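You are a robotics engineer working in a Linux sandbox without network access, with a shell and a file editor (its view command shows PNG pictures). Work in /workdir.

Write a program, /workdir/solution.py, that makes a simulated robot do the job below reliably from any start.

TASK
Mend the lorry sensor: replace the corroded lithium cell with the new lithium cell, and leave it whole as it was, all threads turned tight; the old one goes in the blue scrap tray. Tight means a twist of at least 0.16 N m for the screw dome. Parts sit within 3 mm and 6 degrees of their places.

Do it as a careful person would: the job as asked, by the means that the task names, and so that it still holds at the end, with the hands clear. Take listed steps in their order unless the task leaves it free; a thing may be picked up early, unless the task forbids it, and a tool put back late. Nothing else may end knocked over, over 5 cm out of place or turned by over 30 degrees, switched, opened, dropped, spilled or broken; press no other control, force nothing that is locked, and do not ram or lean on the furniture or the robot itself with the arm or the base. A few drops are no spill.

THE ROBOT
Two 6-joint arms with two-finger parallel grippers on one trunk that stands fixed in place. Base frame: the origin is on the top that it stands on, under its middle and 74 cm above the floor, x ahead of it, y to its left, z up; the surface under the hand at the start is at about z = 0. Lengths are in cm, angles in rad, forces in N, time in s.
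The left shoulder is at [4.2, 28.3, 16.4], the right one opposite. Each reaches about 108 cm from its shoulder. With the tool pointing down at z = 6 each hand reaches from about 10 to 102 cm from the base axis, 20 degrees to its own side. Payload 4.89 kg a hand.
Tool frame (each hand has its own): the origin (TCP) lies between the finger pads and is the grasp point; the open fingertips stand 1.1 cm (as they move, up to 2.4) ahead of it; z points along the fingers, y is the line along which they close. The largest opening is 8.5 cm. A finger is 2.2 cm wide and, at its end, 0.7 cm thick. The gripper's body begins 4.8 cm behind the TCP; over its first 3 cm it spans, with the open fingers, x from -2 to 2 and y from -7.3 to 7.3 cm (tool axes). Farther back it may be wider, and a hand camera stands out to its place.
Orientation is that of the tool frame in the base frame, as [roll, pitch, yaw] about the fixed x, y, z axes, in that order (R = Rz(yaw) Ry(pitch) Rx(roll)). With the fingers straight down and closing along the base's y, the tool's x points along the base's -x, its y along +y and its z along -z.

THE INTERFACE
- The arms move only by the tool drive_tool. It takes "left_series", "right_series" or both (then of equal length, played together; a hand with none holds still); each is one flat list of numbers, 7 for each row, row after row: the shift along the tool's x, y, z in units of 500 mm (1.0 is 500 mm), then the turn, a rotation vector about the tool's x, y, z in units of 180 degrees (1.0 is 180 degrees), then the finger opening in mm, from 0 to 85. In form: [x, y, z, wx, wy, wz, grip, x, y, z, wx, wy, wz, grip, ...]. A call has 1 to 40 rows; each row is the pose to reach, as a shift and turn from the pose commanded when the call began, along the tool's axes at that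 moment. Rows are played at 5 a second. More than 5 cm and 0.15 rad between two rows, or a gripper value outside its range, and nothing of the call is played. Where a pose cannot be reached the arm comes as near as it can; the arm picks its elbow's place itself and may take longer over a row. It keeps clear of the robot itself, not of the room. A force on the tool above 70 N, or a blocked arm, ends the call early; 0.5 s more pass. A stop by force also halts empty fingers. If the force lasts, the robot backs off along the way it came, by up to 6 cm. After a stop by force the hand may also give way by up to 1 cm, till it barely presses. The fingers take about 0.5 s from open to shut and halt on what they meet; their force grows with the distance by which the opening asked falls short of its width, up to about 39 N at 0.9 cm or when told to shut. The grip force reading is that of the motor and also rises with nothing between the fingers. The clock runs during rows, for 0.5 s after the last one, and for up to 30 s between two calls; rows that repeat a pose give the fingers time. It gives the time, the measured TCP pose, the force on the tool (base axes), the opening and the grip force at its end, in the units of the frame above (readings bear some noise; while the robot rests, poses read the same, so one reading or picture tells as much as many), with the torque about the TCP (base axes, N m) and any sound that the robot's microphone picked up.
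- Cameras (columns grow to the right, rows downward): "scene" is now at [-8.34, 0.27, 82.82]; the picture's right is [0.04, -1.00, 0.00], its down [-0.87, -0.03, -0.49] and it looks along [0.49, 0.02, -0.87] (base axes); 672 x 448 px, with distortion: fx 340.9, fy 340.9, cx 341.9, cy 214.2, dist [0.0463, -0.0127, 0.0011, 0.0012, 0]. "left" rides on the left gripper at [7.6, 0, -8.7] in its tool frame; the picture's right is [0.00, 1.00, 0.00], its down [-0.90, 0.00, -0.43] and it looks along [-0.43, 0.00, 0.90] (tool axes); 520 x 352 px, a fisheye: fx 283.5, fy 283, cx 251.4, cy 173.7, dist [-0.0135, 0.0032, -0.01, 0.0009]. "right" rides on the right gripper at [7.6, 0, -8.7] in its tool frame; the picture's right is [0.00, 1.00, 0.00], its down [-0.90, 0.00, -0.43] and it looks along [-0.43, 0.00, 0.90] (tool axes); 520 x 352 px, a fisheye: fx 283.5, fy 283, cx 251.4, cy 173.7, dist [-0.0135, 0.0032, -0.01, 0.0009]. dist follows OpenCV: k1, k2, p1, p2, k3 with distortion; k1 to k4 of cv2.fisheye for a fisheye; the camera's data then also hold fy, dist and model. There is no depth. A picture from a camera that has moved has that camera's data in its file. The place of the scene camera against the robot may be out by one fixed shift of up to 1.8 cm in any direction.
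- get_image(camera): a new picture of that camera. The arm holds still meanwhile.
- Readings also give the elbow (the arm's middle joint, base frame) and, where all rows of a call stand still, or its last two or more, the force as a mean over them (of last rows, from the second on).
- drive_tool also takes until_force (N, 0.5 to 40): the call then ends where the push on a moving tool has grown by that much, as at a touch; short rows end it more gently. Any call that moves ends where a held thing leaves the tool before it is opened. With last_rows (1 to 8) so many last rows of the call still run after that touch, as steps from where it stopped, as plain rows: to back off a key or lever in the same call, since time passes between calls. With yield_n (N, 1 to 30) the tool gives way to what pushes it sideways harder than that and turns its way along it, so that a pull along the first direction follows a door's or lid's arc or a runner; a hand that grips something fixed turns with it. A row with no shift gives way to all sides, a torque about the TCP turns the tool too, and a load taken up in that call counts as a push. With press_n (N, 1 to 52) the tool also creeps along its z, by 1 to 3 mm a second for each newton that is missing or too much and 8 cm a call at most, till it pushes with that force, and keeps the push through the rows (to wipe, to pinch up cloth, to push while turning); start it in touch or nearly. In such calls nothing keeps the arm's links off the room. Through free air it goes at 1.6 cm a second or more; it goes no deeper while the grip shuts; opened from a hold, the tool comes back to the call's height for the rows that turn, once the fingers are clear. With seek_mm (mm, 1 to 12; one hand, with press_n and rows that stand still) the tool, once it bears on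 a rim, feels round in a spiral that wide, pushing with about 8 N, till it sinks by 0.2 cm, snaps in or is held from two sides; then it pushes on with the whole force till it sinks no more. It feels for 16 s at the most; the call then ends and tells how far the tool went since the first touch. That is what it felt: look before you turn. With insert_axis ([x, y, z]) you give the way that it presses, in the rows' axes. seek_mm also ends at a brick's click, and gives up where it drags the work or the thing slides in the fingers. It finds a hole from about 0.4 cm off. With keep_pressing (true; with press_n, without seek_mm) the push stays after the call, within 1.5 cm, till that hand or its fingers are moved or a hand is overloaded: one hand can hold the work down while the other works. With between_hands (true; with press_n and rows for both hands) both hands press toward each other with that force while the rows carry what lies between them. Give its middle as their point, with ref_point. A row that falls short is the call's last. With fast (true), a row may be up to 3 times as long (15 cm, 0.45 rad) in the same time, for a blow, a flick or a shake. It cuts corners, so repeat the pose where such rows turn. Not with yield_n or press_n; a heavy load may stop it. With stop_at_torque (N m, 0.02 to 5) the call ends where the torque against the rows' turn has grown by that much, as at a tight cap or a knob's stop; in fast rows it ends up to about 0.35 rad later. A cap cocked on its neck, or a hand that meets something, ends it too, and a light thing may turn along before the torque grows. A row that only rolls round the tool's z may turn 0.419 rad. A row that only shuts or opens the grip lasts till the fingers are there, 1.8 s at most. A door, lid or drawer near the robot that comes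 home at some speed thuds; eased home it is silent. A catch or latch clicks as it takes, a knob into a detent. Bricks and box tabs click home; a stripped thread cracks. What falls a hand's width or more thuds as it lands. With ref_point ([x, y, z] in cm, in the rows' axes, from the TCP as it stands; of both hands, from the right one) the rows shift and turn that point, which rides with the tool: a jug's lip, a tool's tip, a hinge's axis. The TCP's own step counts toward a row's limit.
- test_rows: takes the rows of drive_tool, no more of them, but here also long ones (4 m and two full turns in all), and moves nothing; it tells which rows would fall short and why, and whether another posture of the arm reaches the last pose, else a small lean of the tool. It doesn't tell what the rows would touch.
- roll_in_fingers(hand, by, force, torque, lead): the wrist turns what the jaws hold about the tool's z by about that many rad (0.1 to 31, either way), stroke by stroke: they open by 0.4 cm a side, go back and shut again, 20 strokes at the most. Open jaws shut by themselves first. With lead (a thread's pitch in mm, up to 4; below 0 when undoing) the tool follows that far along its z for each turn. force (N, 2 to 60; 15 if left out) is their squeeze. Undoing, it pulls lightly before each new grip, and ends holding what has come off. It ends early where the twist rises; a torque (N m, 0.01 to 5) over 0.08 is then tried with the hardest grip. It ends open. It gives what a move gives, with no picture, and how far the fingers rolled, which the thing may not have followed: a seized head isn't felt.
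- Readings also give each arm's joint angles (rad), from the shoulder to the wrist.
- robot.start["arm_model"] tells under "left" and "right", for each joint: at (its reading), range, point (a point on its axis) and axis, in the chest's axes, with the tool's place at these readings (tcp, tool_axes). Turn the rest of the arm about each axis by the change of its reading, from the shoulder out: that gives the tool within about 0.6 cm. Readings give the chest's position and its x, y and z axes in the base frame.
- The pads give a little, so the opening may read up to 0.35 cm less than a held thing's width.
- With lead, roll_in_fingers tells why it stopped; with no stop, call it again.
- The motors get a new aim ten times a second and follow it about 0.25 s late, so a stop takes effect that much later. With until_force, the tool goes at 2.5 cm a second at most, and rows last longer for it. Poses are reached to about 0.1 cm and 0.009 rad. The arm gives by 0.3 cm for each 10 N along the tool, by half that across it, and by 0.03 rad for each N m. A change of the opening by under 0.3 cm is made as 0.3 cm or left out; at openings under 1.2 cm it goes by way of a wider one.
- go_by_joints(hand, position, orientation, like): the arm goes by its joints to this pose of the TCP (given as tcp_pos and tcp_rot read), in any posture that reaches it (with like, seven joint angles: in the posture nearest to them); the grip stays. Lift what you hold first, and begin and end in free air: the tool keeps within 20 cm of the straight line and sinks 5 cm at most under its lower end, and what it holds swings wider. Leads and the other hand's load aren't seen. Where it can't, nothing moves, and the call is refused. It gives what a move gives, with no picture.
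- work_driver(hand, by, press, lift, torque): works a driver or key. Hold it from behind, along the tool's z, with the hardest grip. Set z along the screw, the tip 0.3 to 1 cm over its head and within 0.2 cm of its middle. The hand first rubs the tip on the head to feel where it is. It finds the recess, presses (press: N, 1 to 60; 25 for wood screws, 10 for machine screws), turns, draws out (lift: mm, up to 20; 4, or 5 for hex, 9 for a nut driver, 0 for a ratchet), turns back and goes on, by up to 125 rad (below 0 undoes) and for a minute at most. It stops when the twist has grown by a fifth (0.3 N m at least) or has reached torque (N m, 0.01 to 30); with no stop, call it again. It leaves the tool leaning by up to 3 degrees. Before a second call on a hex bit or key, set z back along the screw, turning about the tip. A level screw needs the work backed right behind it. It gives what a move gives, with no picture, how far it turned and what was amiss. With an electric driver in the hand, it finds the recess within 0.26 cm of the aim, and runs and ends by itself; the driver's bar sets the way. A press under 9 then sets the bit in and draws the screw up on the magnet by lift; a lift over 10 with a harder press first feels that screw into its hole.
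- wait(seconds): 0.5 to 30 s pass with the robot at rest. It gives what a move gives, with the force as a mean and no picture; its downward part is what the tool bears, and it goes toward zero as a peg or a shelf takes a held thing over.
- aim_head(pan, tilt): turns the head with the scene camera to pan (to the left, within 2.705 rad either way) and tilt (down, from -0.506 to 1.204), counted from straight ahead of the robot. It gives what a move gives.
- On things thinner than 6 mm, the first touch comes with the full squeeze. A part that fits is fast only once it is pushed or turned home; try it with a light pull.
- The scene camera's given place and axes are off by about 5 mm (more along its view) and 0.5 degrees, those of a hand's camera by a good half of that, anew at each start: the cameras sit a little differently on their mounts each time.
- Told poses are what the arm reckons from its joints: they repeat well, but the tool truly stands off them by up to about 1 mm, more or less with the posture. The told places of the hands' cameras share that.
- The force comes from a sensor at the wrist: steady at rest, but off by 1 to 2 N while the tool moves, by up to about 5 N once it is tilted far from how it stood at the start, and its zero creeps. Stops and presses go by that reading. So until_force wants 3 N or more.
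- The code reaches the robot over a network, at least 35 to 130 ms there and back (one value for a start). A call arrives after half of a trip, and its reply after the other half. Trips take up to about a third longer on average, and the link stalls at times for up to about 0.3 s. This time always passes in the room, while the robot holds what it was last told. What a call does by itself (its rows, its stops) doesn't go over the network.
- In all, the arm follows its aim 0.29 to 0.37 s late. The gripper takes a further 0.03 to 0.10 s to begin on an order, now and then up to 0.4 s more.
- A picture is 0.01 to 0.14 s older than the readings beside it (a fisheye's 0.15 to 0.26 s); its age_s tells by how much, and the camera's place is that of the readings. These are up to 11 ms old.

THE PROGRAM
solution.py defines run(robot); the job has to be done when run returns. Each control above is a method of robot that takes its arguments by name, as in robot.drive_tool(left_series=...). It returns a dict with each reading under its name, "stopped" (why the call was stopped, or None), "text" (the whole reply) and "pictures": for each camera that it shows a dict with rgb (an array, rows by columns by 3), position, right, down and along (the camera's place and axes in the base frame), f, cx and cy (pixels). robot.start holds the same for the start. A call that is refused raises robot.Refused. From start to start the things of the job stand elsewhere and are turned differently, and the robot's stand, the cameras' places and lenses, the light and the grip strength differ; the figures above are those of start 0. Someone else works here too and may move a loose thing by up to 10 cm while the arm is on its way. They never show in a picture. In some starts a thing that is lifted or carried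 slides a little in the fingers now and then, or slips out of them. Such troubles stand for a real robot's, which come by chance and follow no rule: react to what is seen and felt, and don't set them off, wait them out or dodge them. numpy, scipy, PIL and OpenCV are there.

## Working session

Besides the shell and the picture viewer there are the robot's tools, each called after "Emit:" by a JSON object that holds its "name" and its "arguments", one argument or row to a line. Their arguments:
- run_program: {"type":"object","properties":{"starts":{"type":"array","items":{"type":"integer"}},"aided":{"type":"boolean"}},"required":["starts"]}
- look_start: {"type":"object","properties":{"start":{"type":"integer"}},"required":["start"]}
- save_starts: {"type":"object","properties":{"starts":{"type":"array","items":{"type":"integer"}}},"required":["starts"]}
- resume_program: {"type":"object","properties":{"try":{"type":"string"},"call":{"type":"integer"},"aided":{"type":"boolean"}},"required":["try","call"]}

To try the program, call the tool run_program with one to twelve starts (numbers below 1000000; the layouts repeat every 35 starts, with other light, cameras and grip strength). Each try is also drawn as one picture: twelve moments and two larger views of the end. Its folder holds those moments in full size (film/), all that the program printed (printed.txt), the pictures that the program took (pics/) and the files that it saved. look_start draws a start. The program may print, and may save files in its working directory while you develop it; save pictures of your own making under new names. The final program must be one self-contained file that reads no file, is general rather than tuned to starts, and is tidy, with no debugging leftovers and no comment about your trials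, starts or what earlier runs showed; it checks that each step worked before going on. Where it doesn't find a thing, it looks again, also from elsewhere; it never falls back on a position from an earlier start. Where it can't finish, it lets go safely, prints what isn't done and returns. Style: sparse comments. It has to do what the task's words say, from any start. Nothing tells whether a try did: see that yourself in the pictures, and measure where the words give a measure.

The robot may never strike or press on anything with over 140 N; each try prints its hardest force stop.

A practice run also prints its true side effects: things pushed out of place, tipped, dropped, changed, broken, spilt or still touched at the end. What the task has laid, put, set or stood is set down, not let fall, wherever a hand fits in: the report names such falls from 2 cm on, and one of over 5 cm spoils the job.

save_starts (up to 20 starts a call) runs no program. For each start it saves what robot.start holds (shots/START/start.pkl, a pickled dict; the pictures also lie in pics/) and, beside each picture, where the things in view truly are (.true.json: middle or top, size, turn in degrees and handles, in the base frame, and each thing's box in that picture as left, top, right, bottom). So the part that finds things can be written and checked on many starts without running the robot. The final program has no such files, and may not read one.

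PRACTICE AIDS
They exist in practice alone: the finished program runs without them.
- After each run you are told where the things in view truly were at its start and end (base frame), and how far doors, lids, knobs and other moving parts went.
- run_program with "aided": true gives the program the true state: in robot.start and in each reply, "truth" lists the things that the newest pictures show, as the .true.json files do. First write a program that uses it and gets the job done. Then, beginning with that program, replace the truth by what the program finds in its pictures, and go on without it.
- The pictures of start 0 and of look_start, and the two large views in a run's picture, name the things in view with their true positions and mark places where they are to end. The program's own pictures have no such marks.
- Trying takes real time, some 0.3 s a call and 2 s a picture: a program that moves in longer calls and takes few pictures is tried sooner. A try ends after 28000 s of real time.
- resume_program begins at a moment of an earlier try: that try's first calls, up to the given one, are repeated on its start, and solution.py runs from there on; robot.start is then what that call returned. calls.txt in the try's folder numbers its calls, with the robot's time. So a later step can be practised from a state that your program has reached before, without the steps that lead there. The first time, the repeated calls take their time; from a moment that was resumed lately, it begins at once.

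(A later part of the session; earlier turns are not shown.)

```bash
cd /workdir/dev && cat mk.sh && cat p1.py
```

```text
#!/bin/bash
cd /workdir/dev
cat p1.py p2.py p3.py > sol.py
if [ "$1" = final ]; then cp sol.py ../solution.py; else cat sol.py hooks.py > ../solution.py; fi
python3 -m py_compile ../solution.py && echo built $(wc -l < sol.py)
"""Mend the lorry sensor: open it, swap its lithium cell, rebuild it and screw the dome tight."""
import cv2
import numpy as np
from scipy.spatial.transform import Rotation

# Lengths are in cm. A pose is [x, y, z, yaw, pitch, roll] of the middle of a thing's underside.
X, Y, Z, YAW, PITCH, ROLL = range(6)
LIGHT, GREEN, WARM = range(3)
MAT, GREY, GOLD, BLUE = range(4)

BOARD_TOP = 1.1
PEG_TOP = 1.9
TRAY_FLOOR = 1.5
POST_TOP = 5.3
HOVER = 9.5
THREAD_RISE = 0.38
STROKE = 5.6


def frame(pose):
    return Rotation.from_euler('ZYX', pose[3:6]).as_matrix()


def placed(points, pose):
    return np.asarray(points, float) @ frame(pose).T + pose[:3]


def level(xy, z, yaw=0.0):
    return np.array([xy[0], xy[1], z, yaw, 0, 0], float)


def shifted(pose, delta):
    """The pose moved along its own level axes."""
    c, s = np.cos(pose[YAW]), np.sin(pose[YAW])
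    return pose + np.r_[c * delta[X] - s * delta[Y], s * delta[X] + c * delta[Y], delta[2:6]]


def relative(pose, origin):
    """The shift that takes origin to pose."""
    d = pose - origin
    c, s = np.cos(origin[YAW]), np.sin(origin[YAW])
    return np.r_[c * d[X] + s * d[Y], c * d[Y] - s * d[X], d[2:6]]


def apart(a, b):
    return float(np.hypot(a[0] - b[0], a[1] - b[1]))


def wrap(angle, period=2 * np.pi):
    return (angle + period / 2) % period - period / 2


def ramp(value, low, high):
    return np.clip((value - low) / (high - low), 0, 1)


def circle(radius, z, x=0.0):
    a = np.linspace(0, 2 * np.pi, 40, endpoint=False)
    return np.c_[x + radius * np.cos(a), radius * np.sin(a), np.full(len(a), z)]


def oblong(hx, hy, z, corner=0.0):
    a = np.linspace(0, np.pi / 2, 6 if corner else 1)
    return np.vstack([np.c_[sx * (hx - corner) + corner * np.cos(a + k * np.pi / 2),
                            sy * (hy - corner) + corner * np.sin(a + k * np.pi / 2), np.full(len(a), z)]
                      for k, (sx, sy) in enumerate([(1, 1), (-1, 1), (-1, -1), (1, -1)])])


def box(xs, ys, zs):
    return np.array([[x, y, z] for x in xs for y in ys for z in zs], float)


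def along(loop, spacing):
    """Evenly spaced points on a closed polygon, with their tangents."""
    side = np.roll(loop, -1, 0) - loop
    length = np.linalg.norm(side, axis=1) + 1e-9
    ends = np.cumsum(length)
    n = max(10, int(ends[-1] / spacing))
    s = (np.arange(n) + 0.5) * ends[-1] / n
    i = np.searchsorted(ends, s)
    tangent = side[i] / length[i, None]
    return loop[i] + tangent * (s - ends[i] + length[i])[:, None], tangent


def sample(image, uv):
    uv = np.asarray(uv, np.float32)
    flat = uv.reshape(-1, uv.shape[-2], 2)
    out = cv2.remap(image, flat, None, cv2.INTER_LINEAR, borderMode=cv2.BORDER_REPLICATE)
    return out.reshape(uv.shape[:-1] + image.shape[2:])


def tints(rgb):
    """Log brightness, greenness and warmth; the last two hardly change with shade."""
    r, g, b = np.moveaxis(np.log(rgb + 6.0), -1, 0)
    return np.stack([(r + g + b) / 3, g - (r + b) / 2, r - b], -1)


def grid(middle, half, step):
    s = np.arange(-round(half / step), round(half / step) + 1) * step
    u, v = np.meshgrid(s, s)
    return placed(np.dstack([u, v, 0 * u]), middle)


def camera_axes(pic):
    return np.array([pic['right'], pic['down'], pic['along']], float).T


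class View:
    """One picture with its camera model, white-balanced on the green board."""

    def __init__(self, pic, place, axes, mount):
        self.pic, self.told = pic, (place, axes)
        self.aim(mount)
        rgb = pic['rgb'].astype(np.float32)
        t = tints(cv2.blur(rgb, (5, 5))[::4, ::4])
        mat = (t[..., GREEN] > 0.17) & (np.abs(t[..., WARM]) < 0.45) & (t[..., LIGHT] > 3.5)
        cast = np.median(t[mat], 0) if mat.sum() > 200 else (4.6, 0.28, 0.0)
        balance = np.array([-cast[WARM] / 2, 0.28 - cast[GREEN], cast[WARM] / 2], np.float32)
        rgb *= np.exp(balance * ramp(rgb.min(2, keepdims=True), 245, 205))
        r, g, b = np.moveaxis(cv2.GaussianBlur(110 * (rgb / 110) ** 2.2, (0, 0), 0.7), -1, 0)
        self.linear = np.dstack([(r + g + b) / 3, g - (r + b) / 2, r - b])
        t = tints(cv2.GaussianBlur(rgb, (0, 0), 1.0))
        gold = ramp(t[..., WARM], 0.38, 0.65)
        mat = ramp(t[..., GREEN], 0.11, 0.2) * (1 - gold)
        blue = ramp(-t[..., WARM], 0.1, 0.3) * (1 - mat)
        self.kinds = np.dstack([mat, 1 - mat - gold - blue, gold, blue]).astype(np.float32)
        self.hidden = np.ones(rgb.shape[:2], np.uint8)
        self.hidden[3:-3, 3:-3] = 0

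    def aim(self, mount):
        """Correct the told place and axes by the camera's shift and turn on its mount."""
        place, axes = self.told
        self.eye = place + axes @ mount[:3]
        self.axes = axes @ Rotation.from_rotvec(mount[3:]).as_matrix()

    def project(self, points):
        q = (np.asarray(points, float) - self.eye) @ self.axes
        k = self.pic['dist']
        if self.pic['model'] == 'fisheye':
            r = np.hypot(q[..., 0], q[..., 1]) + 1e-9
            t = np.arctan2(r, q[..., 2])
            s = np.minimum(t, 1.3) ** 2
            gain = t * (1 + s * (k[0] + s * (k[1] + s * (k[2] + s * k[3])))) / r
            x, y = q[..., 0] * gain, q[..., 1] * gain
        else:
            a, b = np.moveaxis(q[..., :2] / np.maximum(q[..., 2:], 1e-3), -1, 0)
            r = a * a + b * b
            s = np.minimum(r, 2.0)
            gain = 1 + s * (k[0] + s * (k[1] + s * k[4]))
            x = a * gain + 2 * k[2] * a * b + k[3] * (r + 2 * a * a)
            y = b * gain + 2 * k[3] * a * b + k[2] * (r + 2 * b * b)
        return np.stack([self.pic['cx'] + self.pic['f'] * x, self.pic['cy'] + self.pic['fy'] * y], -1)

    def silhouette(self, solid):
        """Indices of the corners of a convex solid that make its outline."""
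        q = (solid - self.eye) @ self.axes
        flat = q[:, :2] / np.maximum(q[:, 2:], 0.5)
        return cv2.convexHull(flat.astype(np.float32) * 1000, returnPoints=False)[:, 0]

    def cover(self, solids, margin=2):
        """The mask of hidden pixels with these convex solids added."""
        mask = self.hidden.copy()
        for solid in solids:
            loop = solid[self.silhouette(solid)]
            uv = self.project(along(loop, 0.1)[0]).clip(-2000, 2000).round().astype(np.int32)
            cv2.fillPoly(mask, [uv], 1)
            cv2.polylines(mask, [uv], True, 1, 2 * margin + 1)
        return mask

    def colours(self, points):
        """The kinds of colour seen at these points (none where hidden), and which points are in sight."""
        uv = self.project(points).clip(-2000, 2000)
        seen = sample(self.hidden, uv.round()) == 0
        return sample(self.kinds, uv) * seen[..., None], seen


class Line:
    """A contour of a model: where a channel rises (sign 1) or falls (-1) outwards, or has a ridge (0)."""

    def __init__(self, points, channel, sign, spacing=0.1, solid=False, front=False, sharp=False):
        self.points, self.channel, self.sign, self.spacing = points, channel, sign, spacing
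        self.solid, self.front, self.sharp = solid, front, sharp

    def match(self, view, pose, reach, hidden):
        """For the points in sight: place in the model, normal in the picture, the edge found, its weight."""
        loop = self.points[view.silhouette(placed(self.points, pose))] if self.solid else self.points
        points, tangent = along(loop, self.spacing)
        uv = view.project(placed(points, pose))
        t = view.project(placed(points + 0.01 * tangent, pose)) - uv
        t /= np.linalg.norm(t, axis=1, keepdims=True) + 1e-12
        normal = np.c_[t[:, 1], -t[:, 0]]
        normal *= np.sign(np.sum(normal * (uv - uv.mean(0))))
        ok = sample(hidden, uv.round()) == 0
        points, uv, t, normal = points[ok], uv[ok], t[ok], normal[ok]
        if not ok.any():
            return points, normal, uv, np.zeros(0)
        s = np.arange(-2 * reach - 6, 2 * reach + 7) * 0.5
        side = np.array([-1.2, 0, 1.2])[:, None, None]
        profile = sample(view.linear, uv[:, None, None] + normal[:, None, None] * s[:, None] + t[:, None, None] * side).mean(1)
        value, light = profile[..., self.channel], profile[..., LIGHT] + 2
        if self.sign:
            step = profile[:, 7:-3] - profile[:, 3:-7]
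            gain = np.linalg.norm(step, axis=2) if self.sharp else self.sign * step[..., self.channel]
            if self.channel != LIGHT:
                tint = value / light
                gain *= ramp(self.sign * (tint[:, 10:] - tint[:, :-10]), 0, 0.2)
        else:
            gain = value[:, 5:-5] - np.maximum(value[:, 10:], value[:, :-10]) / 2 - (value[:, 10:] + value[:, :-10]) / 4
        gain, s = gain / light.mean(1, keepdims=True), s[5:-5]
        i = 1 + np.argmax(gain[:, 1:-1] * (1 - 0.4 * (s[1:-1] / reach) ** 2), 1)
        a, b, c = (gain[np.arange(len(i)), i + k] for k in (-1, 0, 1))
        offset = s[i] + 0.25 * np.clip((a - c) / np.minimum(a - 2 * b + c, -1e-6), -2, 2)
        weight = ramp(b, 0.04, 0.16) * (b >= 0.98 * np.maximum(a, c))
        return points, normal, uv + normal * offset[:, None], weight


def solve(residual, start, spread, weight, scale):
    """Robust least squares with a prior of that spread round zero."""
    x = np.array(start, float)
    prior = 1 / np.asarray(spread, float) ** 2
    for _ in range(4):
        r = residual(x)
        jac = np.stack([(residual(x + d) - r) / 1e-4 for d in np.eye(len(x)) * 1e-4], 1)
        w = weight / (1 + (r / scale) ** 2) ** 2
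        x -= np.linalg.solve(jac.T @ (w[:, None] * jac) + np.diag(prior), jac.T @ (w * r) + prior * x)
    return x
```

```bash
cd /workdir/dev && cat p2.py
```

```text
class Thing:
    """A model: rounded footprint, patches of colour to find it by, contours to measure it by.

    grip is the width between the fingers and the fingertips' height on it; seat is its height in the sensor.
    """

    def __init__(self, name, size, corner, patches, lines, sure, blockers=(), turns=0, grip=(None, None), seat=None):
        self.name, self.corner, self.patches, self.lines, self.sure = name, corner, patches, lines, sure
        self.half, self.height = np.array(size[:2]) / 2, size[2]
        self.blockers, self.turns, self.seat = blockers, turns, seat
        self.width, self.bite = grip
        self.large = self.half[0] > 2.5
        self.solid = np.vstack([oblong(*self.half, z, corner) for z in (0, self.height)])

    def outside(self, x, y):
        """Signed distance from the footprint, in its own axes."""
        dx, dy = np.abs(x) - self.half[0] + self.corner, np.abs(y) - self.half[1] + self.corner
        return np.hypot(np.maximum(dx, 0), np.maximum(dy, 0)) + np.minimum(np.maximum(dx, dy), 0) - self.corner

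    def distance(self, pose, points):
        local = (np.asarray(points)[..., :2] - pose[:2]) @ frame(pose)[:2, :2]
        return self.outside(local[..., X], local[..., Y])

    def candidates(self, view, middle, reach):
        """Poses within reach of middle where the colours suit, best first."""
        step = 0.3 if self.large else 0.15
        size = np.hypot(*self.half) + 1.5
        points = grid(level(middle, middle[Z] + 0.7 * min(self.height, 3)), reach + size, step)
        kinds, seen = view.colours(points)
        kinds = kinds + 0.4 * ~seen[..., None]
        layers = [kinds[..., wanted].sum(-1).astype(np.float32) for wanted, _ in self.patches]
        yaws = np.linspace(0, np.pi, self.turns or 1, endpoint=False)
        oval = self.half[0] > self.half[1]
        scores = np.ones((len(yaws) if oval else 1,) + seen.shape)
        for score, yaw in zip(scores, yaws):
            x, y, _ = np.moveaxis(grid(level((0, 0), 0, -yaw), size, step), -1, 0)
            for layer, (_, region) in zip(layers, self.patches):
                kernel = region(np.abs(x), self.outside(x, y)).astype(np.float32)
                score *= cv2.filter2D(layer, -1, kernel / kernel.sum())
        best = scores.max(0) * seen * (np.linalg.norm(points[..., :2] - middle[:2], axis=-1) <= reach)
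        found = []
        for _ in range(5):
            i, j = np.unravel_index(best.argmax(), best.shape)
            if best[i, j] < 0.25:
                break
            found += [level(points[i, j], middle[Z], yaw) for yaw in (yaws[[scores[:, i, j].argmax()]] if oval else yaws)]
            best *= np.linalg.norm(points - points[i, j], axis=-1) > self.half[0]
        return found

    def fit(self, views, start, spread=(1, 1, 0, 0.3, 0, 0), slack=7, mount=None):
        """Lay the contours on the edges in the views. Returns the pose and the share of them found.

        spread bounds the pose's change along its own axes, slack is in pixels; a given mount is refined in place.
        """
        spread = np.r_[spread, [0.35] * 3 + [0.008] * 3 if mount is not None else [0] * 6, [0.5] * len(self.lines)]
        spread[YAW] *= self.turns > 0
        free = np.flatnonzero(spread)
        x = np.zeros(len(spread))
        if mount is not None:
            x[6:12] = mount

        def residual(values):
            x[free] = values
            pose = shifted(start, x)
            turn = frame(pose).T
            bloom = 0.8 * np.tanh(x[12:] / 0.8)
            if mount is not None:
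                for view in views:
                    view.aim(x[6:12])
            return np.concatenate([np.sum((view.project(points @ turn + pose[:3]) - found) * normal, 1) + bloom[k]
                                   for view, k, points, normal, found, _ in pairs])

        for reach in [r for r in (20, 12, 7, 4, 2, 2) if r <= slack]:
            pose = shifted(start, x)
            pairs = []
            for view in views:
                hidden = view.cover([placed(solid, pose) for solid in self.blockers])
                pairs += [(view, k) + line.match(view, pose, reach, view.hidden if line.front else hidden)
                          for k, line in enumerate(self.lines)]
            weight = np.concatenate([pair[-1] for pair in pairs])
            if weight.sum() < 5:
                return pose, 0.0
            miss = residual(solve(residual, x[free], spread[free], weight * 0.5, reach / 2.5))
        if mount is not None:
            mount[:] = x[6:12]
        owner = np.concatenate([np.full(len(pair[-1]), pair[1]) for pair in pairs])
        good = (weight > 0.3) & (np.abs(miss) < 1.0)
        shares = [good[owner == k].sum() / max(10, np.sum(owner == k)) for k in range(len(self.lines))]
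        return shifted(start, x), float(np.mean(shares))


PLATE = Line(np.vstack([oblong(6.13, 2.9, 0, 1.0), oblong(6.2, 2.9, 1.03, 1.0)]), GREEN, 1, 0.2, solid=True)
LUGS = [box((4.4 * s, 5.7 * s), (-1.9, 1.9), (1.0, 1.6)) for s in (-1, 1)]
STACK = np.vstack([circle(2.6, 1.0), circle(2.6, 2.0), circle(2.45, 3.8), circle(1.4, 4.7)])
SHELL = np.vstack([circle(2.9, 0), circle(2.9, 3.8), circle(2.7, 4.0)])

BODY = Thing('sensor body', (12.4, 5.8, 1.4), 1.0,
             [([GREY], lambda x, out: (out < -0.3) & (x > 3.5)),
              ([GREY, GOLD], lambda x, out: out < -0.3),
              ([MAT], lambda x, out: (out > 0.4) & (out < 1.4) & (x > 2.5))],
             [PLATE], 0.55, LUGS + [STACK], turns=18)
TRAY = Thing('scrap tray', (10, 8, 2.4), 0.6,
             [([BLUE], lambda x, out: out < -0.2),
              ([MAT, GREY, GOLD], lambda x, out: (out > 0.3) & (out < 1.3))],
             [Line(np.vstack([oblong(4.9, 3.9, 2.4, 0.6), oblong(4.7, 3.7, 0, 0.6)]), GREEN, 1, 0.3, solid=True)],
             0.35, turns=18)
DOME = Thing('screw dome', (5.8, 5.8, 4.0), 2.9,
             [([GOLD], lambda x, out: out < -0.2),
              ([MAT, GREY, BLUE], lambda x, out: (out > 0.6) & (out < 1.5))],
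             [Line(SHELL, WARM, -1, 0.2, solid=True)], 0.55, grip=(5.8, 2.0), seat=1.25 + THREAD_RISE)
RADIO = Thing('radio board', (4.8, 4.8, 1.0), 2.4,
              [([GREY], lambda x, out: out < -1.7),
               ([MAT], lambda x, out: (out > -0.9) & (out < -0.4))],
              [Line(circle(2.21, 0.15), WARM, 0, 0.15), Line(oblong(0.88, 0.98, 1.0), GREEN, 1, front=True, sharp=True)],
              0.62, [box((-0.88, 0.88), (-0.99, 0.99), (0.16, 1.0))], turns=6, grip=(2.0, 0.32), seat=3.6)
CLAMP = Thing('cell clamp', (4.52, 1.4, 0.8), 0.0,
              [([GREY], lambda x, out: (out < -0.1) & (x > 1.0)),
               ([GOLD, GREY], lambda x, out: (out < -0.1) & (x < 0.7)),
               ([MAT, BLUE], lambda x, out: (out > 0.4) & (out < 1.0))],
              [Line(oblong(2.26, 0.69, 0.76), LIGHT, -1, 0.15), Line(oblong(0.8, 0.7, 0.79), WARM, -1),
               Line(circle(0.25, 0.76, 1.77), LIGHT, 1), Line(circle(0.25, 0.76, -1.77), LIGHT, 1)],
              0.53, turns=18, grip=(1.4, 0.15), seat=2.8)
NEW_CELL = Thing('new cell', (2.45, 2.45, 0.77), 1.225,
                 [([GREY], lambda x, out: out < -0.15),
                  ([MAT, BLUE], lambda x, out: (out > 0.3) & (out < 1.0))],
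                 [Line(circle(1.2, 0.77), LIGHT, -1, sharp=True)], 0.68, grip=(2.45, 0.35), seat=2.0)
OLD_CELL = Thing('corroded cell', (2.45, 2.45, 0.77), 1.225,
                 [([GOLD], lambda x, out: out < -0.15),
                  ([MAT, BLUE, GREY], lambda x, out: (out > 0.3) & (out < 1.0))],
                 [Line(circle(1.2, 0.77), WARM, -1, sharp=True)], 0.62, grip=(2.45, 0.35), seat=2.0)
CLOSED = Thing('closed sensor', (12.4, 5.8, 5.25), 1.0, [],
               [PLATE, Line(SHELL + [0, 0, 1.25], WARM, -1, 0.2, solid=True, front=True)],
               0.68, LUGS + [SHELL + [0, 0, 1.25]], turns=18)
```

```bash
cd /workdir/dev && cat p3.py
```

```text
class Trouble(Exception):
    """A step went wrong."""


def tip_reach(opening):
    """How far the fingertips stand ahead of the TCP."""
    return float(np.interp(opening, [1.4, 2.4, 3.5, 4.5, 5.8, 7.0, 8.5], [2.39, 2.35, 2.26, 2.11, 1.88, 1.56, 1.05]))


def pointing_down(yaw):
    return Rotation.from_euler('ZY', [yaw, np.pi]).as_matrix()


class Hand:
    """One arm with its fingers straight down: pose is where it is, aim where it was told to be."""

    def __init__(self, robot, side):
        self.robot, self.side = robot, side
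        self.read(robot.start)
        self.aim, self.aim_axes = self.pose.copy(), self.axes
        self.asked = min(self.opening, 8.5)

    def read(self, reply):
        place, turn, joints, force, moment, self.opening = (
            reply[f'{self.side}_{key}'] for key in ('tcp_pos', 'tcp_rot', 'joint angles', 'wrist_force', 'moment', 'opening'))
        self.axes = Rotation.from_euler('xyz', turn).as_matrix()
        self.mid_yaw, rough = joints[0], joints[0] - joints[6]
        self.pose = level(place, place[Z], rough + wrap(np.arctan2(-self.axes[0, 1], self.axes[1, 1]) - rough))
        self.push, self.twist = force[Z], moment[Z]

    def within_range(self, yaw):
        return self.mid_yaw + float(np.clip(wrap(yaw - self.mid_yaw), -3.0, 3.0))

    def move(self, xy=None, z=None, yaw=None, opening=None, step=4.0, hold=1, **feel):
        """Go in a straight line. Returns whether one of the feel options stopped it."""
        goal = level(self.aim if xy is None else xy, self.aim[Z] if z is None else z, self.aim[YAW] if yaw is None else yaw)
        self.asked = self.asked if opening is None else min(opening, 8.5)
        way = goal - self.aim
        n = max(1, int(np.ceil(max(np.linalg.norm(way[:3]) / step, abs(way[YAW]) / 0.13))))
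        path = [self.aim + way * min(1, i / n) for i in range(1, n + 1 + hold)]
        for first in range(0, len(path), 23):
            poses, rows = path[first:first + 23], []
            for pose in poses:
                turn = Rotation.from_matrix(self.aim_axes.T @ pointing_down(pose[YAW])).as_rotvec()
                rows += [*(pose - self.aim)[:3] @ self.aim_axes / 50, *turn / np.pi, self.asked * 10]
            reply = self.robot.drive_tool(**{f'{self.side}_series': [float(v) for v in rows]}, **feel)
            self.read(reply)
            stopped = reply['stopped'] or ''
            self.aim, self.aim_axes = poses[-1].copy(), pointing_down(poses[-1][YAW])
            if "row's line" in stopped:
                self.aim[Z] = self.pose[Z]
            elif stopped or 'press_n' in feel:
                self.aim, self.aim_axes = self.pose.copy(), self.axes
            if stopped:
                if 'asked' in stopped:
                    return True
                raise Trouble(stopped)
        if np.linalg.norm((self.pose - self.aim)[:3]) > 1.0:
            self.aim, self.aim_axes = self.pose.copy(), self.axes
            raise Trouble('the arm fell short of its aim')
        return False

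    def correct(self, goal, z, **feel):
        """Go to that height while taking out the miss from the goal's place and yaw."""
        aim = self.aim + 0.8 * (goal - self.pose)
        return self.move(aim, z + self.aim[Z] - self.pose[Z], aim[YAW], **feel)

    def weigh(self):
        self.read(self.robot.wait(seconds=0.5))
        return -self.push

    def fingers(self):
        """Convex solids that cover the fingers."""
        w, tip, solids = self.opening / 2, tip_reach(self.opening), []
        for s in (-1, 1):
            solids += [box((-1.1, 1.1), (s * w, s * (w + 0.75)), (tip - 3.9, tip)),
                       np.vstack([box((-0.8, 0.8), (s * (w + 0.7), s * (w + 1.3)), (tip - 1.2,)),
                                  box((-1.6, 1.6), (s * (w + 0.6), s * (w + 2.4)), (tip - 3.9,))]),
                       box((-2, 2), (s * w, s * 7.3), (tip - 3.7, -5))]
        return [solid @ self.axes.T + self.pose[:3] for solid in solids]


class Job:
    def __init__(self, robot):
        self.robot = robot
        self.hand = hand = Hand(robot, 'right')
        pic = robot.start['pictures']['right']
        self.camera = hand.axes.T @ (pic['position'] - hand.pose[:3]), hand.axes.T @ camera_axes(pic)
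        self.mount = np.zeros(6)
        self.board = self.free = None
        self.where = {}
        self.inside = {DOME, RADIO, CLAMP, OLD_CELL}
        self.held = self.in_hand = self.as_gripped = None

    # Seeing

    def look(self, blank_held=True):
        hand = self.hand
        pic = self.robot.get_image(camera='right')['pictures']['right']
        view = View(pic, hand.pose[:3] + hand.axes @ self.camera[0], hand.axes @ self.camera[1], self.mount)
        solids = hand.fingers()
        if self.held and blank_held:
            solids.append(placed(self.held.solid, shifted(hand.pose, self.in_hand)))
        view.hidden = view.cover(solids, 3)
        return view

    def find_board(self):
        pic = self.robot.start['pictures']['scene']
        for pan in (0.0, 0.5, -0.5, None):
            points = grid(level((35, 0), BOARD_TOP), 70, 0.5)
            kinds, _ = View(pic, pic['position'], camera_axes(pic), np.zeros(6)).colours(points)
            mat = (kinds[..., MAT] > 0.6) & (np.abs(points[..., X] - 35) < 30)
            _, labels, stats, _ = cv2.connectedComponentsWithStats(cv2.erode(mat.astype(np.uint8), np.ones((5, 5))))
            areas = stats[1:, cv2.CC_STAT_AREA]
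            if len(areas) and areas.max() > 4000:
                patch = points[labels == 1 + areas.argmax()]
                self.board = (patch.min(0) + patch.max(0)) / 2
                return
            if pan is not None:
                self.robot.aim_head(pan=pan, tilt=1.05)
                pic = self.robot.get_image(camera='scene')['pictures']['scene']
        raise Trouble('the green board is not in sight')

    def spot(self, view, thing, middle, reach):
        """Look for a thing in a view. Notes and returns its pose, if it is there."""
        known = self.where.get(thing)
        floor = BOARD_TOP if known is None or thing.seat is None else known[Z]
        starts = thing.candidates(view, level(middle, floor), reach) + ([] if known is None else [known])
        other = {NEW_CELL: OLD_CELL, OLD_CELL: NEW_CELL}.get(thing)
        best, top = None, thing.sure
        for start in starts:
            pose, share = thing.fit([view], start, slack=20 if thing is DOME else 12 if thing.large else 7)
            on_board = (np.abs(pose[:2] - self.board[:2]) < (19, 43)).all()
            taken = other in self.where and other not in self.inside and apart(pose, self.where[other]) < 1.5
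            if share > top and on_board and not taken:
                best, top = pose, share
        if best is not None:
            was = np.pi / 2 if known is None else known[YAW]
            best[YAW] = was + wrap(best[YAW] - was, np.pi) * (thing.turns > 0)
            self.where[thing] = best
        return best

    def survey(self, wanted):
        """Look down on the board from one high place after another, till the wanted things are found."""
        wanted = set(wanted)
        self.rise()
        for dx, dy, z in ((1, 0, 28), (0, -16, 21), (0, 12, 21), (7, -16, 21), (7, 12, 21), (-6, -3, 21)):
            self.hand.move(self.board[:2] + (dx, dy), z, 0.0, 8.5)
            view = self.look()
            if not (dx > 1 or dy or dx < 0):
                points = grid(level(self.board, BOARD_TOP), 40, 0.5)
                clear = cv2.distanceTransform((view.colours(points)[0][..., MAT] > 0.5).astype(np.uint8), cv2.DIST_L2, 5)
                self.free = points[(clear * 0.5 > 5.5) & (np.abs(points[..., X] - self.board[X]) < 11)]
            wanted = {thing for thing in wanted if self.spot(view, thing, self.board, 43) is None}
            if not wanted:
                return
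        raise Trouble('not found: ' + ', '.join(thing.name for thing in wanted))

    def grip_yaw(self, thing):
        """The hand's yaw for a thing: in the wrist's range and with room for the fingers."""
        hand, pose, along_body = self.hand, self.where[thing], self.where[BODY][YAW]
        if thing is TRAY:
            return hand.within_range(pose[YAW] + np.pi / 2) if self.held is None else hand.aim[YAW]
        if thing.turns:
            flips = (0, np.pi) if thing is not BODY else (self.in_hand[YAW] if self.held else 0,)
            flip = min(flips, key=lambda f: max(abs(wrap(a - f - hand.mid_yaw)) for a in (pose[YAW], along_body)))
            return hand.within_range(pose[YAW] - flip)

        def room(yaw):
            tips = placed(box((-1, 1), np.array([-1, 1]) * (thing.width / 2 + 1.5), (0,)), level(pose, 0, yaw))
            return min(2.0, *(other.distance(place, tips).min() for other, place in self.where.items()
                              if other is not thing and other not in self.inside))
        return max((np.pi / 2 + turn for turn in (0, -0.5, 0.5, -1.0, 1.0, -1.57)), key=room)

    def find(self, thing):
        """Hover over a thing and measure it from there; search if it has been moved. Returns the view."""
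        for _ in range(5):
            guess, yaw = self.where[thing], self.grip_yaw(thing)
            self.travel(guess, yaw)
            view = self.look()
            pose = self.spot(view, thing, guess, 12)
            if pose is None:
                self.search(thing)
            elif apart(pose, guess) < 0.6 and (thing is TRAY or abs(self.grip_yaw(thing) - yaw) < 0.1):
                return view
        raise Trouble(f'the {thing.name} could not be measured')

    def search(self, thing):
        guess = self.where[thing]
        for ahead in (-7, 6):
            self.travel(shifted(level(guess, 0, self.hand.aim[YAW]), np.r_[ahead, 0, 0, 0, 0, 0]))
            if self.spot(self.look(), thing, guess, 14) is not None:
                return
        if self.held:
            raise Trouble(f'the {thing.name} is not in sight')
        self.survey([thing])

    def seat(self, part):
        return self.where[BODY] + [0, 0, part.seat, 0, 0, 0]

    def locate(self, part):
        """The pose of a part, in the sensor or loose, with the hand left hovering over it."""
        if part in self.inside:
            view = self.find(BODY)
            pose, share = part.fit([view], self.seat(part))
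            if share > part.sure:
                self.where[part] = pose
                return pose
            self.inside.remove(part)
            self.where[part] = level(self.where[BODY], BOARD_TOP, self.where[BODY][YAW])
        views = [self.find(part)]
        self.travel(shifted(self.hand.aim, np.r_[5, 0, 0, 0, 0, 0]))
        views.append(self.look())
        pose, share = part.fit(views, self.where[part], (1, 1, 1, 0.3, 0, 0), slack=12)
        floor = min((BOARD_TOP, PEG_TOP), key=lambda z: abs(z - pose[Z]))
        if abs(floor - pose[Z]) < 0.25:
            pose, share = part.fit(views, level(pose, floor, pose[YAW]))
        if share < 0.9 * part.sure:
            raise Trouble(f'the {part.name} looks different from two places')
        self.where[part] = pose
        return pose

    def calibrate(self):
        """Find how the hand's camera sits on its mount, from views all round the closed sensor."""
        self.find(BODY)
        body, views = self.where[BODY], []
        for z, turn in ((HOVER, 0.8), (HOVER, 2.4), (16, 2.4), (16, -0.8), (HOVER, -0.8), (HOVER, -2.4)):
            self.hand.move(body, z, self.hand.mid_yaw + turn, 8.5)
            views.append(self.look())
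        mount = np.zeros(6)
        pose, share = CLOSED.fit(views, body, (5, 5, 0, 1, 0, 0), 12, mount)
        if share < CLOSED.sure or min(CLOSED.fit([view], pose, slack=2)[1] for view in views) < 0.5:
            raise Trouble('the views of the sensor do not agree')
        self.mount, self.where[BODY] = mount, pose

    # Moving

    def safe_height(self):
        """The lowest height at which the hand and its load clear everything on the board."""
        if self.held is None:
            return HOVER
        return (BOARD_TOP + RADIO.seat + RADIO.height if self.held is DOME else POST_TOP) + 0.55 - self.in_hand[Z]

    def rise(self):
        if self.hand.aim[Z] < self.safe_height() - 0.05:
            self.hand.move(z=self.safe_height(), step=1.0 if self.held else 2.0, hold=0)

    def travel(self, xy, yaw=None):
        self.rise()
        self.hand.move(xy, self.safe_height(), yaw, step=2.0 if self.held else 4.0)
        self.check_grip()

    def check_grip(self):
        if self.held and abs(self.hand.opening - self.held.width) > 0.3:
            raise Trouble(f'the {self.held.name} has left the fingers')

    def grip(self, part, pose, yaw, bite):
        hand = self.hand
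        goal = level(pose, pose[Z] + bite + tip_reach(part.width), yaw)
        self.rise()
        hand.move(goal, HOVER, yaw, part.width + 1.4)
        if hand.move(z=goal[Z] + 0.4, step=0.5, until_force=6) or hand.correct(goal, goal[Z], step=0.2, until_force=6):
            raise Trouble(f'the fingers met something on the way to the {part.name}')
        hand.correct(goal, goal[Z])
        weight = hand.weigh()
        hand.move(opening=0, hold=3)
        if abs(hand.opening - part.width) > 0.15:
            raise Trouble(f'the fingers did not close on the {part.name}')
        return weight

    def pick(self, part, pose):
        hand = self.hand
        yaw = self.grip_yaw(BODY if part in self.inside else part)
        if part.turns:
            yaw += wrap(pose[YAW] - yaw, np.pi)
        weight = self.grip(part, pose, yaw, part.bite)
        in_hand = relative(pose, hand.pose)
        in_hand[Y], in_hand[YAW] = 0, np.pi * abs(round(wrap(in_hand[YAW]) / np.pi)) * (part.turns > 0)
        seen, share = part.fit([self.look()], shifted(hand.pose, in_hand), (1, 0.1, 0, 0.02, 0, 0))
        if share > 0.5 and abs(relative(seen, hand.pose)[X] - in_hand[X]) > 0.2:
            raise Trouble(f'the {part.name} is not where it should be in the fingers')
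        self.held, self.in_hand, self.as_gripped = part, in_hand, relative(seen, hand.pose)
        bottom = hand.aim[Z]
        hand.move(z=bottom + 0.7, step=0.2)
        if part in self.inside and hand.weigh() - weight > 1.7:
            hand.move(z=bottom, step=0.2)
            self.held = None
            raise Trouble(f'the {part.name} is stuck to the sensor')
        self.inside.discard(part)
        self.rise()

    def slid(self, view):
        """How far the held part seems to have moved in the fingers since it was gripped."""
        seen, share = self.held.fit([view], shifted(self.hand.pose, self.as_gripped), (1, 0.1, 0, 0.02, 0, 0))
        return apart(relative(seen, self.hand.pose), self.as_gripped) if share > 0.45 else np.inf

    def release(self):
        part, self.held = self.held, None
        self.where[part] = shifted(self.hand.pose, self.in_hand)
        self.hand.move(opening=part.width + 1.4, hold=2)
        self.rise()

    def set_down(self, xy, floor):
        hand, part = self.hand, self.held
        self.travel(xy)
        z = floor - self.in_hand[Z]
        if hand.move(z=z + 0.9, step=0.5, hold=0, until_force=5):
            raise Trouble(f'something is in the way of the {part.name}')
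        hand.move(z=z - 0.7, step=0.12, hold=0, until_force=4)
        self.check_grip()
        self.release()
        self.where[part][Z] = floor

    def park(self):
        """Set the held part down on the nearest free place on the board."""
        for _ in range(3):
            room = np.min([thing.distance(pose, self.free) for thing, pose in self.where.items()
                           if thing is not self.held and thing not in self.inside], 0)
            offset = self.free[:, :2] - self.where[BODY][:2]
            cost = np.hypot(*offset.T) + 0.3 * np.maximum(offset[:, Y], 0) + 20 * np.maximum(6.0 - room, 0)
            place = self.free[cost.argmin()]
            try:
                return self.set_down(place, BOARD_TOP)
            except Trouble:
                self.check_grip()
                self.free = self.free[np.linalg.norm(self.free - place, axis=1) > 5]
        raise Trouble('there is no free place on the board')

    def recover(self):
        """Get the hand empty and clear."""
        hand, part = self.hand, self.held
        if part:
            hand.move(hold=2)
            if abs(hand.opening - part.width) <= 0.3:
                return self.park()
            self.held = None
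            self.where[part] = level(hand.pose, BOARD_TOP, hand.pose[YAW] + self.in_hand[YAW])
            if BODY.distance(self.where[BODY], hand.pose) < 2:
                self.inside.add(part)
        elif hand.asked == 0:
            hand.move(opening=hand.opening + 1.4, hold=2)
        self.rise()

    def persist(self, step, *args):
        """Repeat a step till it reports its goal as reached."""
        reason, empty = 'too many attempts', True
        for _ in range(10):
            try:
                if not empty:
                    self.recover()
                    empty = True
                if step(*args):
                    return
            except Trouble as trouble:
                reason, empty = str(trouble), False
        raise Trouble(reason)

    # Steps of the job

    def prepare(self):
        self.survey([BODY, TRAY, NEW_CELL])
        self.calibrate()
        return True

    def grip_dome(self, rise, turn):
        body = self.where[BODY]
        self.grip(DOME, body + [0, 0, DOME.seat - THREAD_RISE + rise, 0, 0, 0], self.hand.mid_yaw + turn, 2.0)
        return body

    def unscrew(self):
        """Turn the dome off its thread, pressing on it so that the body can't turn along."""
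        hand = self.hand
        for stroke in range(2):
            self.find(BODY)
            body = self.grip_dome(0.22 * stroke, -STROKE / 2)
            hand.move(hold=3, press_n=16 if stroke == 0 else 10)
            end = hand.aim[YAW] + STROKE
            if stroke == 0:
                hand.move(body, yaw=hand.aim[YAW] + 0.8, hold=0, press_n=16)
            while hand.aim[YAW] < end - 0.1:
                hand.move(body, yaw=min(end, hand.aim[YAW] + 2.8), hold=0, press_n=10)
            hand.move(opening=DOME.width + 1.4, hold=2)
        return True

    def take_out(self, part):
        pose = self.locate(part)
        if BODY.distance(self.where[BODY], pose) > part.half[0]:
            return True
        self.pick(part, pose)
        self.park()
        return False

    def scrap(self):
        pose = self.locate(OLD_CELL)
        if OLD_CELL not in self.inside:
            self.find(TRAY)
            if TRAY.distance(self.where[TRAY], pose) < -1.0:
                return True
            pose = self.locate(OLD_CELL)
        self.pick(OLD_CELL, pose)
        self.find(TRAY)
        self.set_down(self.where[TRAY], TRAY_FLOOR)
        return False

    def insert(self):
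        """Lower the held part onto its seat, feeling round for the way in if it lands on something."""
        hand, part = self.hand, self.held
        self.find(BODY)
        if self.slid(self.look(blank_held=False)) > 0.1:
            raise Trouble(f'the {part.name} has slid in the fingers')
        seat = self.seat(part)
        yaw = hand.aim[YAW] + wrap(seat[YAW] - hand.aim[YAW], np.pi)
        goal = shifted(level(seat, seat[Z], yaw), np.r_[-self.in_hand[:3], 0, 0, 0])
        rim, play, hop = {NEW_CELL: (0.3, 0.1, 0.08), CLAMP: (1.4, 0.5, 0.07), RADIO: (0.6, 0.25, 0.07), DOME: (3.0, 0.5, 0.12)}[part]
        for dx, dy in ((0, 0), (0, 0), (1, 0), (-1, 0), (0, 1), (0, -1), (2, 0), (-2, 0)):
            aim = shifted(goal, np.r_[dx * hop, dy * hop, 0, 0, 0, 0])
            hand.correct(aim, goal[Z] + rim + 0.5)
            hand.correct(aim, goal[Z] + rim + 0.3)
            hand.correct(aim, goal[Z] + rim + 0.15)
            touched = hand.move(z=goal[Z] - 0.35, step=0.12, hold=0, until_force=5)
            self.check_grip()
            if not touched:
                raise Trouble(f'the {part.name} met no seat')
            if hand.pose[Z] - goal[Z] < play:
                self.release()
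                self.inside.add(part)
                return
            hand.move(z=max(hand.pose[Z] + 0.3, goal[Z] + rim + 0.5), step=0.4)
        raise Trouble(f'the {part.name} does not go in')

    def put_in(self, part):
        pose = self.locate(part)
        miss = relative(pose, self.seat(part))
        if part in self.inside and np.hypot(miss[X], miss[Y]) < 0.17 and abs(miss[YAW]) < 0.08:
            return True
        self.pick(part, pose)
        self.insert()
        return False

    def tighten(self):
        """One stroke of the dome; at the thread's end, snug it up in small steps while reading the twist."""
        hand = self.hand
        self.find(BODY)
        body = self.grip_dome(0.2, STROKE / 2)
        hand.move(hold=3, press_n=14)
        home = False
        for _ in range(2):
            home = home or hand.move(body, yaw=hand.aim[YAW] - STROKE / 2, hold=0, press_n=14, stop_at_torque=0.25)
            home = home or hand.twist > 0.17
        twist = 0.0
        if home:
            hand.move(hold=3, press_n=15)
            hand.move(z=hand.aim[Z] - 0.4)
            for _ in range(8):
                hand.move(yaw=hand.aim[YAW] - 0.04)
                twist = hand.twist
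                if twist > 0.42:
                    break
        hand.move(opening=DOME.width + 1.4, hold=2)
        self.rise()
        return twist > 0.3

    def inspect(self):
        """Check from two sides that the dome sits as low as it did."""
        views = [self.find(BODY)]
        self.travel(self.where[BODY], self.hand.within_range(self.hand.aim[YAW] - np.pi))
        views.append(self.look())
        home = self.seat(DOME) - [0, 0, THREAD_RISE, 0, 0, 0]
        pose, share = DOME.fit(views, home, (1, 1, 1, 0, 0, 0))
        if share < DOME.sure or pose[Z] > home[Z] + 0.15:
            raise Trouble('the dome stands proud of its seat')
        return True

    def clear_left_hand(self):
        for hand in (Hand(self.robot, 'left'), self.hand):
            hand.move(z=max(hand.aim[Z], 33), hold=0)
            hand.move((36, max(hand.aim[Y], 46)) if hand.side == 'left' else (36, hand.aim[Y]), hold=0)
        self.find_board()
        return True

    def finish(self):
        self.recover()
        self.hand.move(z=max(self.hand.aim[Z], 24))
        return True


def run(robot):
    job = Job(robot)
    steps = [('make room', job.clear_left_hand),
             ('find the sensor, the new cell and the tray', job.prepare),
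             ('unscrew the dome', job.unscrew),
             ('take off the dome', job.take_out, DOME),
             ('take out the radio board', job.take_out, RADIO),
             ('take out the cell clamp', job.take_out, CLAMP),
             ('put the corroded cell in the tray', job.scrap),
             ('put in the new cell', job.put_in, NEW_CELL),
             ('put back the cell clamp', job.put_in, CLAMP),
             ('put back the radio board', job.put_in, RADIO),
             ('put on the dome', job.put_in, DOME),
             ('tighten the dome', job.tighten),
             ('check the dome', job.inspect)]
    done, reason = 0, None
    try:
        for _, *step in steps:
            job.persist(*step)
            done += 1
    except (Trouble, robot.Refused) as trouble:
        reason = trouble
    try:
        job.persist(job.finish)
    except (Trouble, robot.Refused) as trouble:
        print(f'The hand could not be cleared: {trouble}')
    if reason:
        print(f'Stopped: {reason}. Not done: ' + '; '.join(step[0] for step in steps[done:]) + '.')
    else:
        print('The sensor is mended and the corroded cell is in the tray.')
```

```bash
cd /workdir/dev && cat hooks.py ds.py; ls /workdir/runs | tail -20; ls /workdir
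```

```text
# ---- development hooks
import pickle as _pk, time as _time
_LOG = open('log.txt', 'w'); _DATA = []; _T = [0.0]; _DEPTH = [0]
np.set_printoptions(precision=2, suppress=True, linewidth=220)
def _log(*a): print('%6.1f' % _T[0], ' ' * _DEPTH[0], *a, file=_LOG, flush=True)
def _s(v):
    if isinstance(v, Thing): return v.name
    if isinstance(v, View): return 'view%d' % getattr(v, 'n', -1)
    if isinstance(v, (list, tuple, set)): return '[' + ','.join(_s(x) for x in v) + ']'
    if isinstance(v, np.ndarray): return str(v[:4]) if v.ndim == 1 else 'arr'
    if isinstance(v, float): return '%.2f' % v
    return getattr(v, '__name__', str(v))
def _wrap(cls, name, quiet=False):
    f = getattr(cls, name)
    def g(self, *a, **k):
        if not quiet: _log('>', name, *map(_s, a))
        _DEPTH[0] += 1
        try: r = f(self, *a, **k)
        except Trouble as e:
            if not getattr(e, 'seen', 0): _log('!! TROUBLE', e); print('t=%.0f' % _T[0], 'TROUBLE', str(e)[:110]); e.seen = 1
            raise
        finally: _DEPTH[0] -= 1
        if quiet: _log('=', name, *map(_s, a), '->', _s(r))
        return r
    g.__name__ = name
    setattr(cls, name, g)
for _n in 'survey find search locate calibrate pick set_down recover unscrew take_out scrap insert put_in tighten inspect release'.split(): _wrap(Job, _n)
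for _n in 'spot slid grip'.split(): _wrap(Job, _n, True)
_look = Job.look
def _look2(self, *a, **k):
    v = _look(self, *a, **k); v.n = len(_DATA)
    _DATA.append(dict(pic=v.pic, told=v.told, mount=self.mount.copy(), pose=(self.hand.pose[:3].copy(), self.hand.axes), op=self.hand.opening, t=_T[0], truth=_TRUTH[0],
                      held=self.held and self.held.name, in_hand=self.in_hand, where={t.name: p.copy() for t, p in self.where.items()}))
    return v
Job.look = _look2
_fit = Thing.fit
def _fit2(self, views, start, *a, **k):
    r = _fit(self, views, start, *a, **k)
    import sys
    if sys._getframe(1).f_code.co_name not in ('spot', '<genexpr>'): _log('  fit', self.name, _s(views), _s(start), '->', _s(r[0]), '%.2f' % r[1])
    elif r[1] > 0.4: _SP.append('%.2f' % r[1])
    return r
_SP = []
Thing.fit = _fit2
_spot = Job.spot
def _spot2(self, *a):
    _SP.clear(); r = _spot(self, *a); _log('    shares', *_SP); return r
Job.spot = _spot2
_TRUTH = [None]
class _Proxy:
    def __init__(s, r): s._r = r; s.n = 0
    def __getattr__(s, name):
        f = getattr(s._r, name)
        if name in ('start', 'Refused'): return f
        def g(**k):
            r = f(**k); s.n += 1; _T[0] = r.get('t', _T[0])
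            if 'truth' in r:
                t = r['truth']; _TRUTH[0] = {x['name']: x for x in (t['things'] if isinstance(t, dict) else t)}
            feel = {a: b for a, b in k.items() if 'series' not in a and a != 'camera'}
            sound = [x for x in r['text'].split('\n') if 'sound' in x.lower() or 'hear' in x.lower()]
            if name == 'drive_tool' and (feel or r['stopped'] or sound or k.get('right_series', [1])[-1] == 0):
                _log('   #%d' % s.n, feel or '', r['right_tcp_pos'], 'y%.2f' % (r['right_joint angles'][0] - r['right_joint angles'][6]), 'F', r['right_wrist_force'], 'M', r['right_moment'][2], 'op', r['right_opening'], (r['stopped'] or '')[:150].replace('the force on the tool changed by as much as was asked; the commanded pose now lies on the row', 'TOUCH')[:70 if 'asked' not in (r['stopped'] or '') else 45], sound or '')
            if sound: print('t=%.0f' % _T[0], sound)
            return r
        return g
_run = run
def run(robot):
    try: _run(_Proxy(robot))
    finally:
        print('t=%.0f' % _T[0], 'pics', len(_DATA)); _pk.dump(_DATA, open('data.pkl', 'wb'))
import pickle,glob,numpy as np,cv2
def load(d): return pickle.load(open(f'/workdir/runs/{d}/data.pkl','rb'))
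def sheet(items,out='/tmp/m.png',crop=(130,100,390,320),sc=1.5,cols=5):
    ims=[]
    for t,im in items:
        im=np.ascontiguousarray(im[crop[1]:crop[3],crop[0]:crop[2],::-1]) if crop else np.ascontiguousarray(im[...,::-1])
        im=cv2.resize(im,None,fx=sc,fy=sc,interpolation=cv2.INTER_CUBIC)
        cv2.putText(im,t,(3,14),0,0.5,(0,255,255),1); ims.append(im)
    while len(ims)%cols: ims.append(np.zeros_like(ims[0]))
    cv2.imwrite(out,np.vstack([np.hstack(ims[i:i+cols]) for i in range(0,len(ims),cols)]))
009_start0
010_start0
011_start0
012_start0
013_start0
014_start1
014_start2
014_start3
014_start4
014_start5
014_start6
014_start7
014_start8
015_start10
015_start11
015_start22
015_start26
015_start32
015_start9
016_start10
__pycache__
dev
pics
runs
shots
solution.py
start0
```

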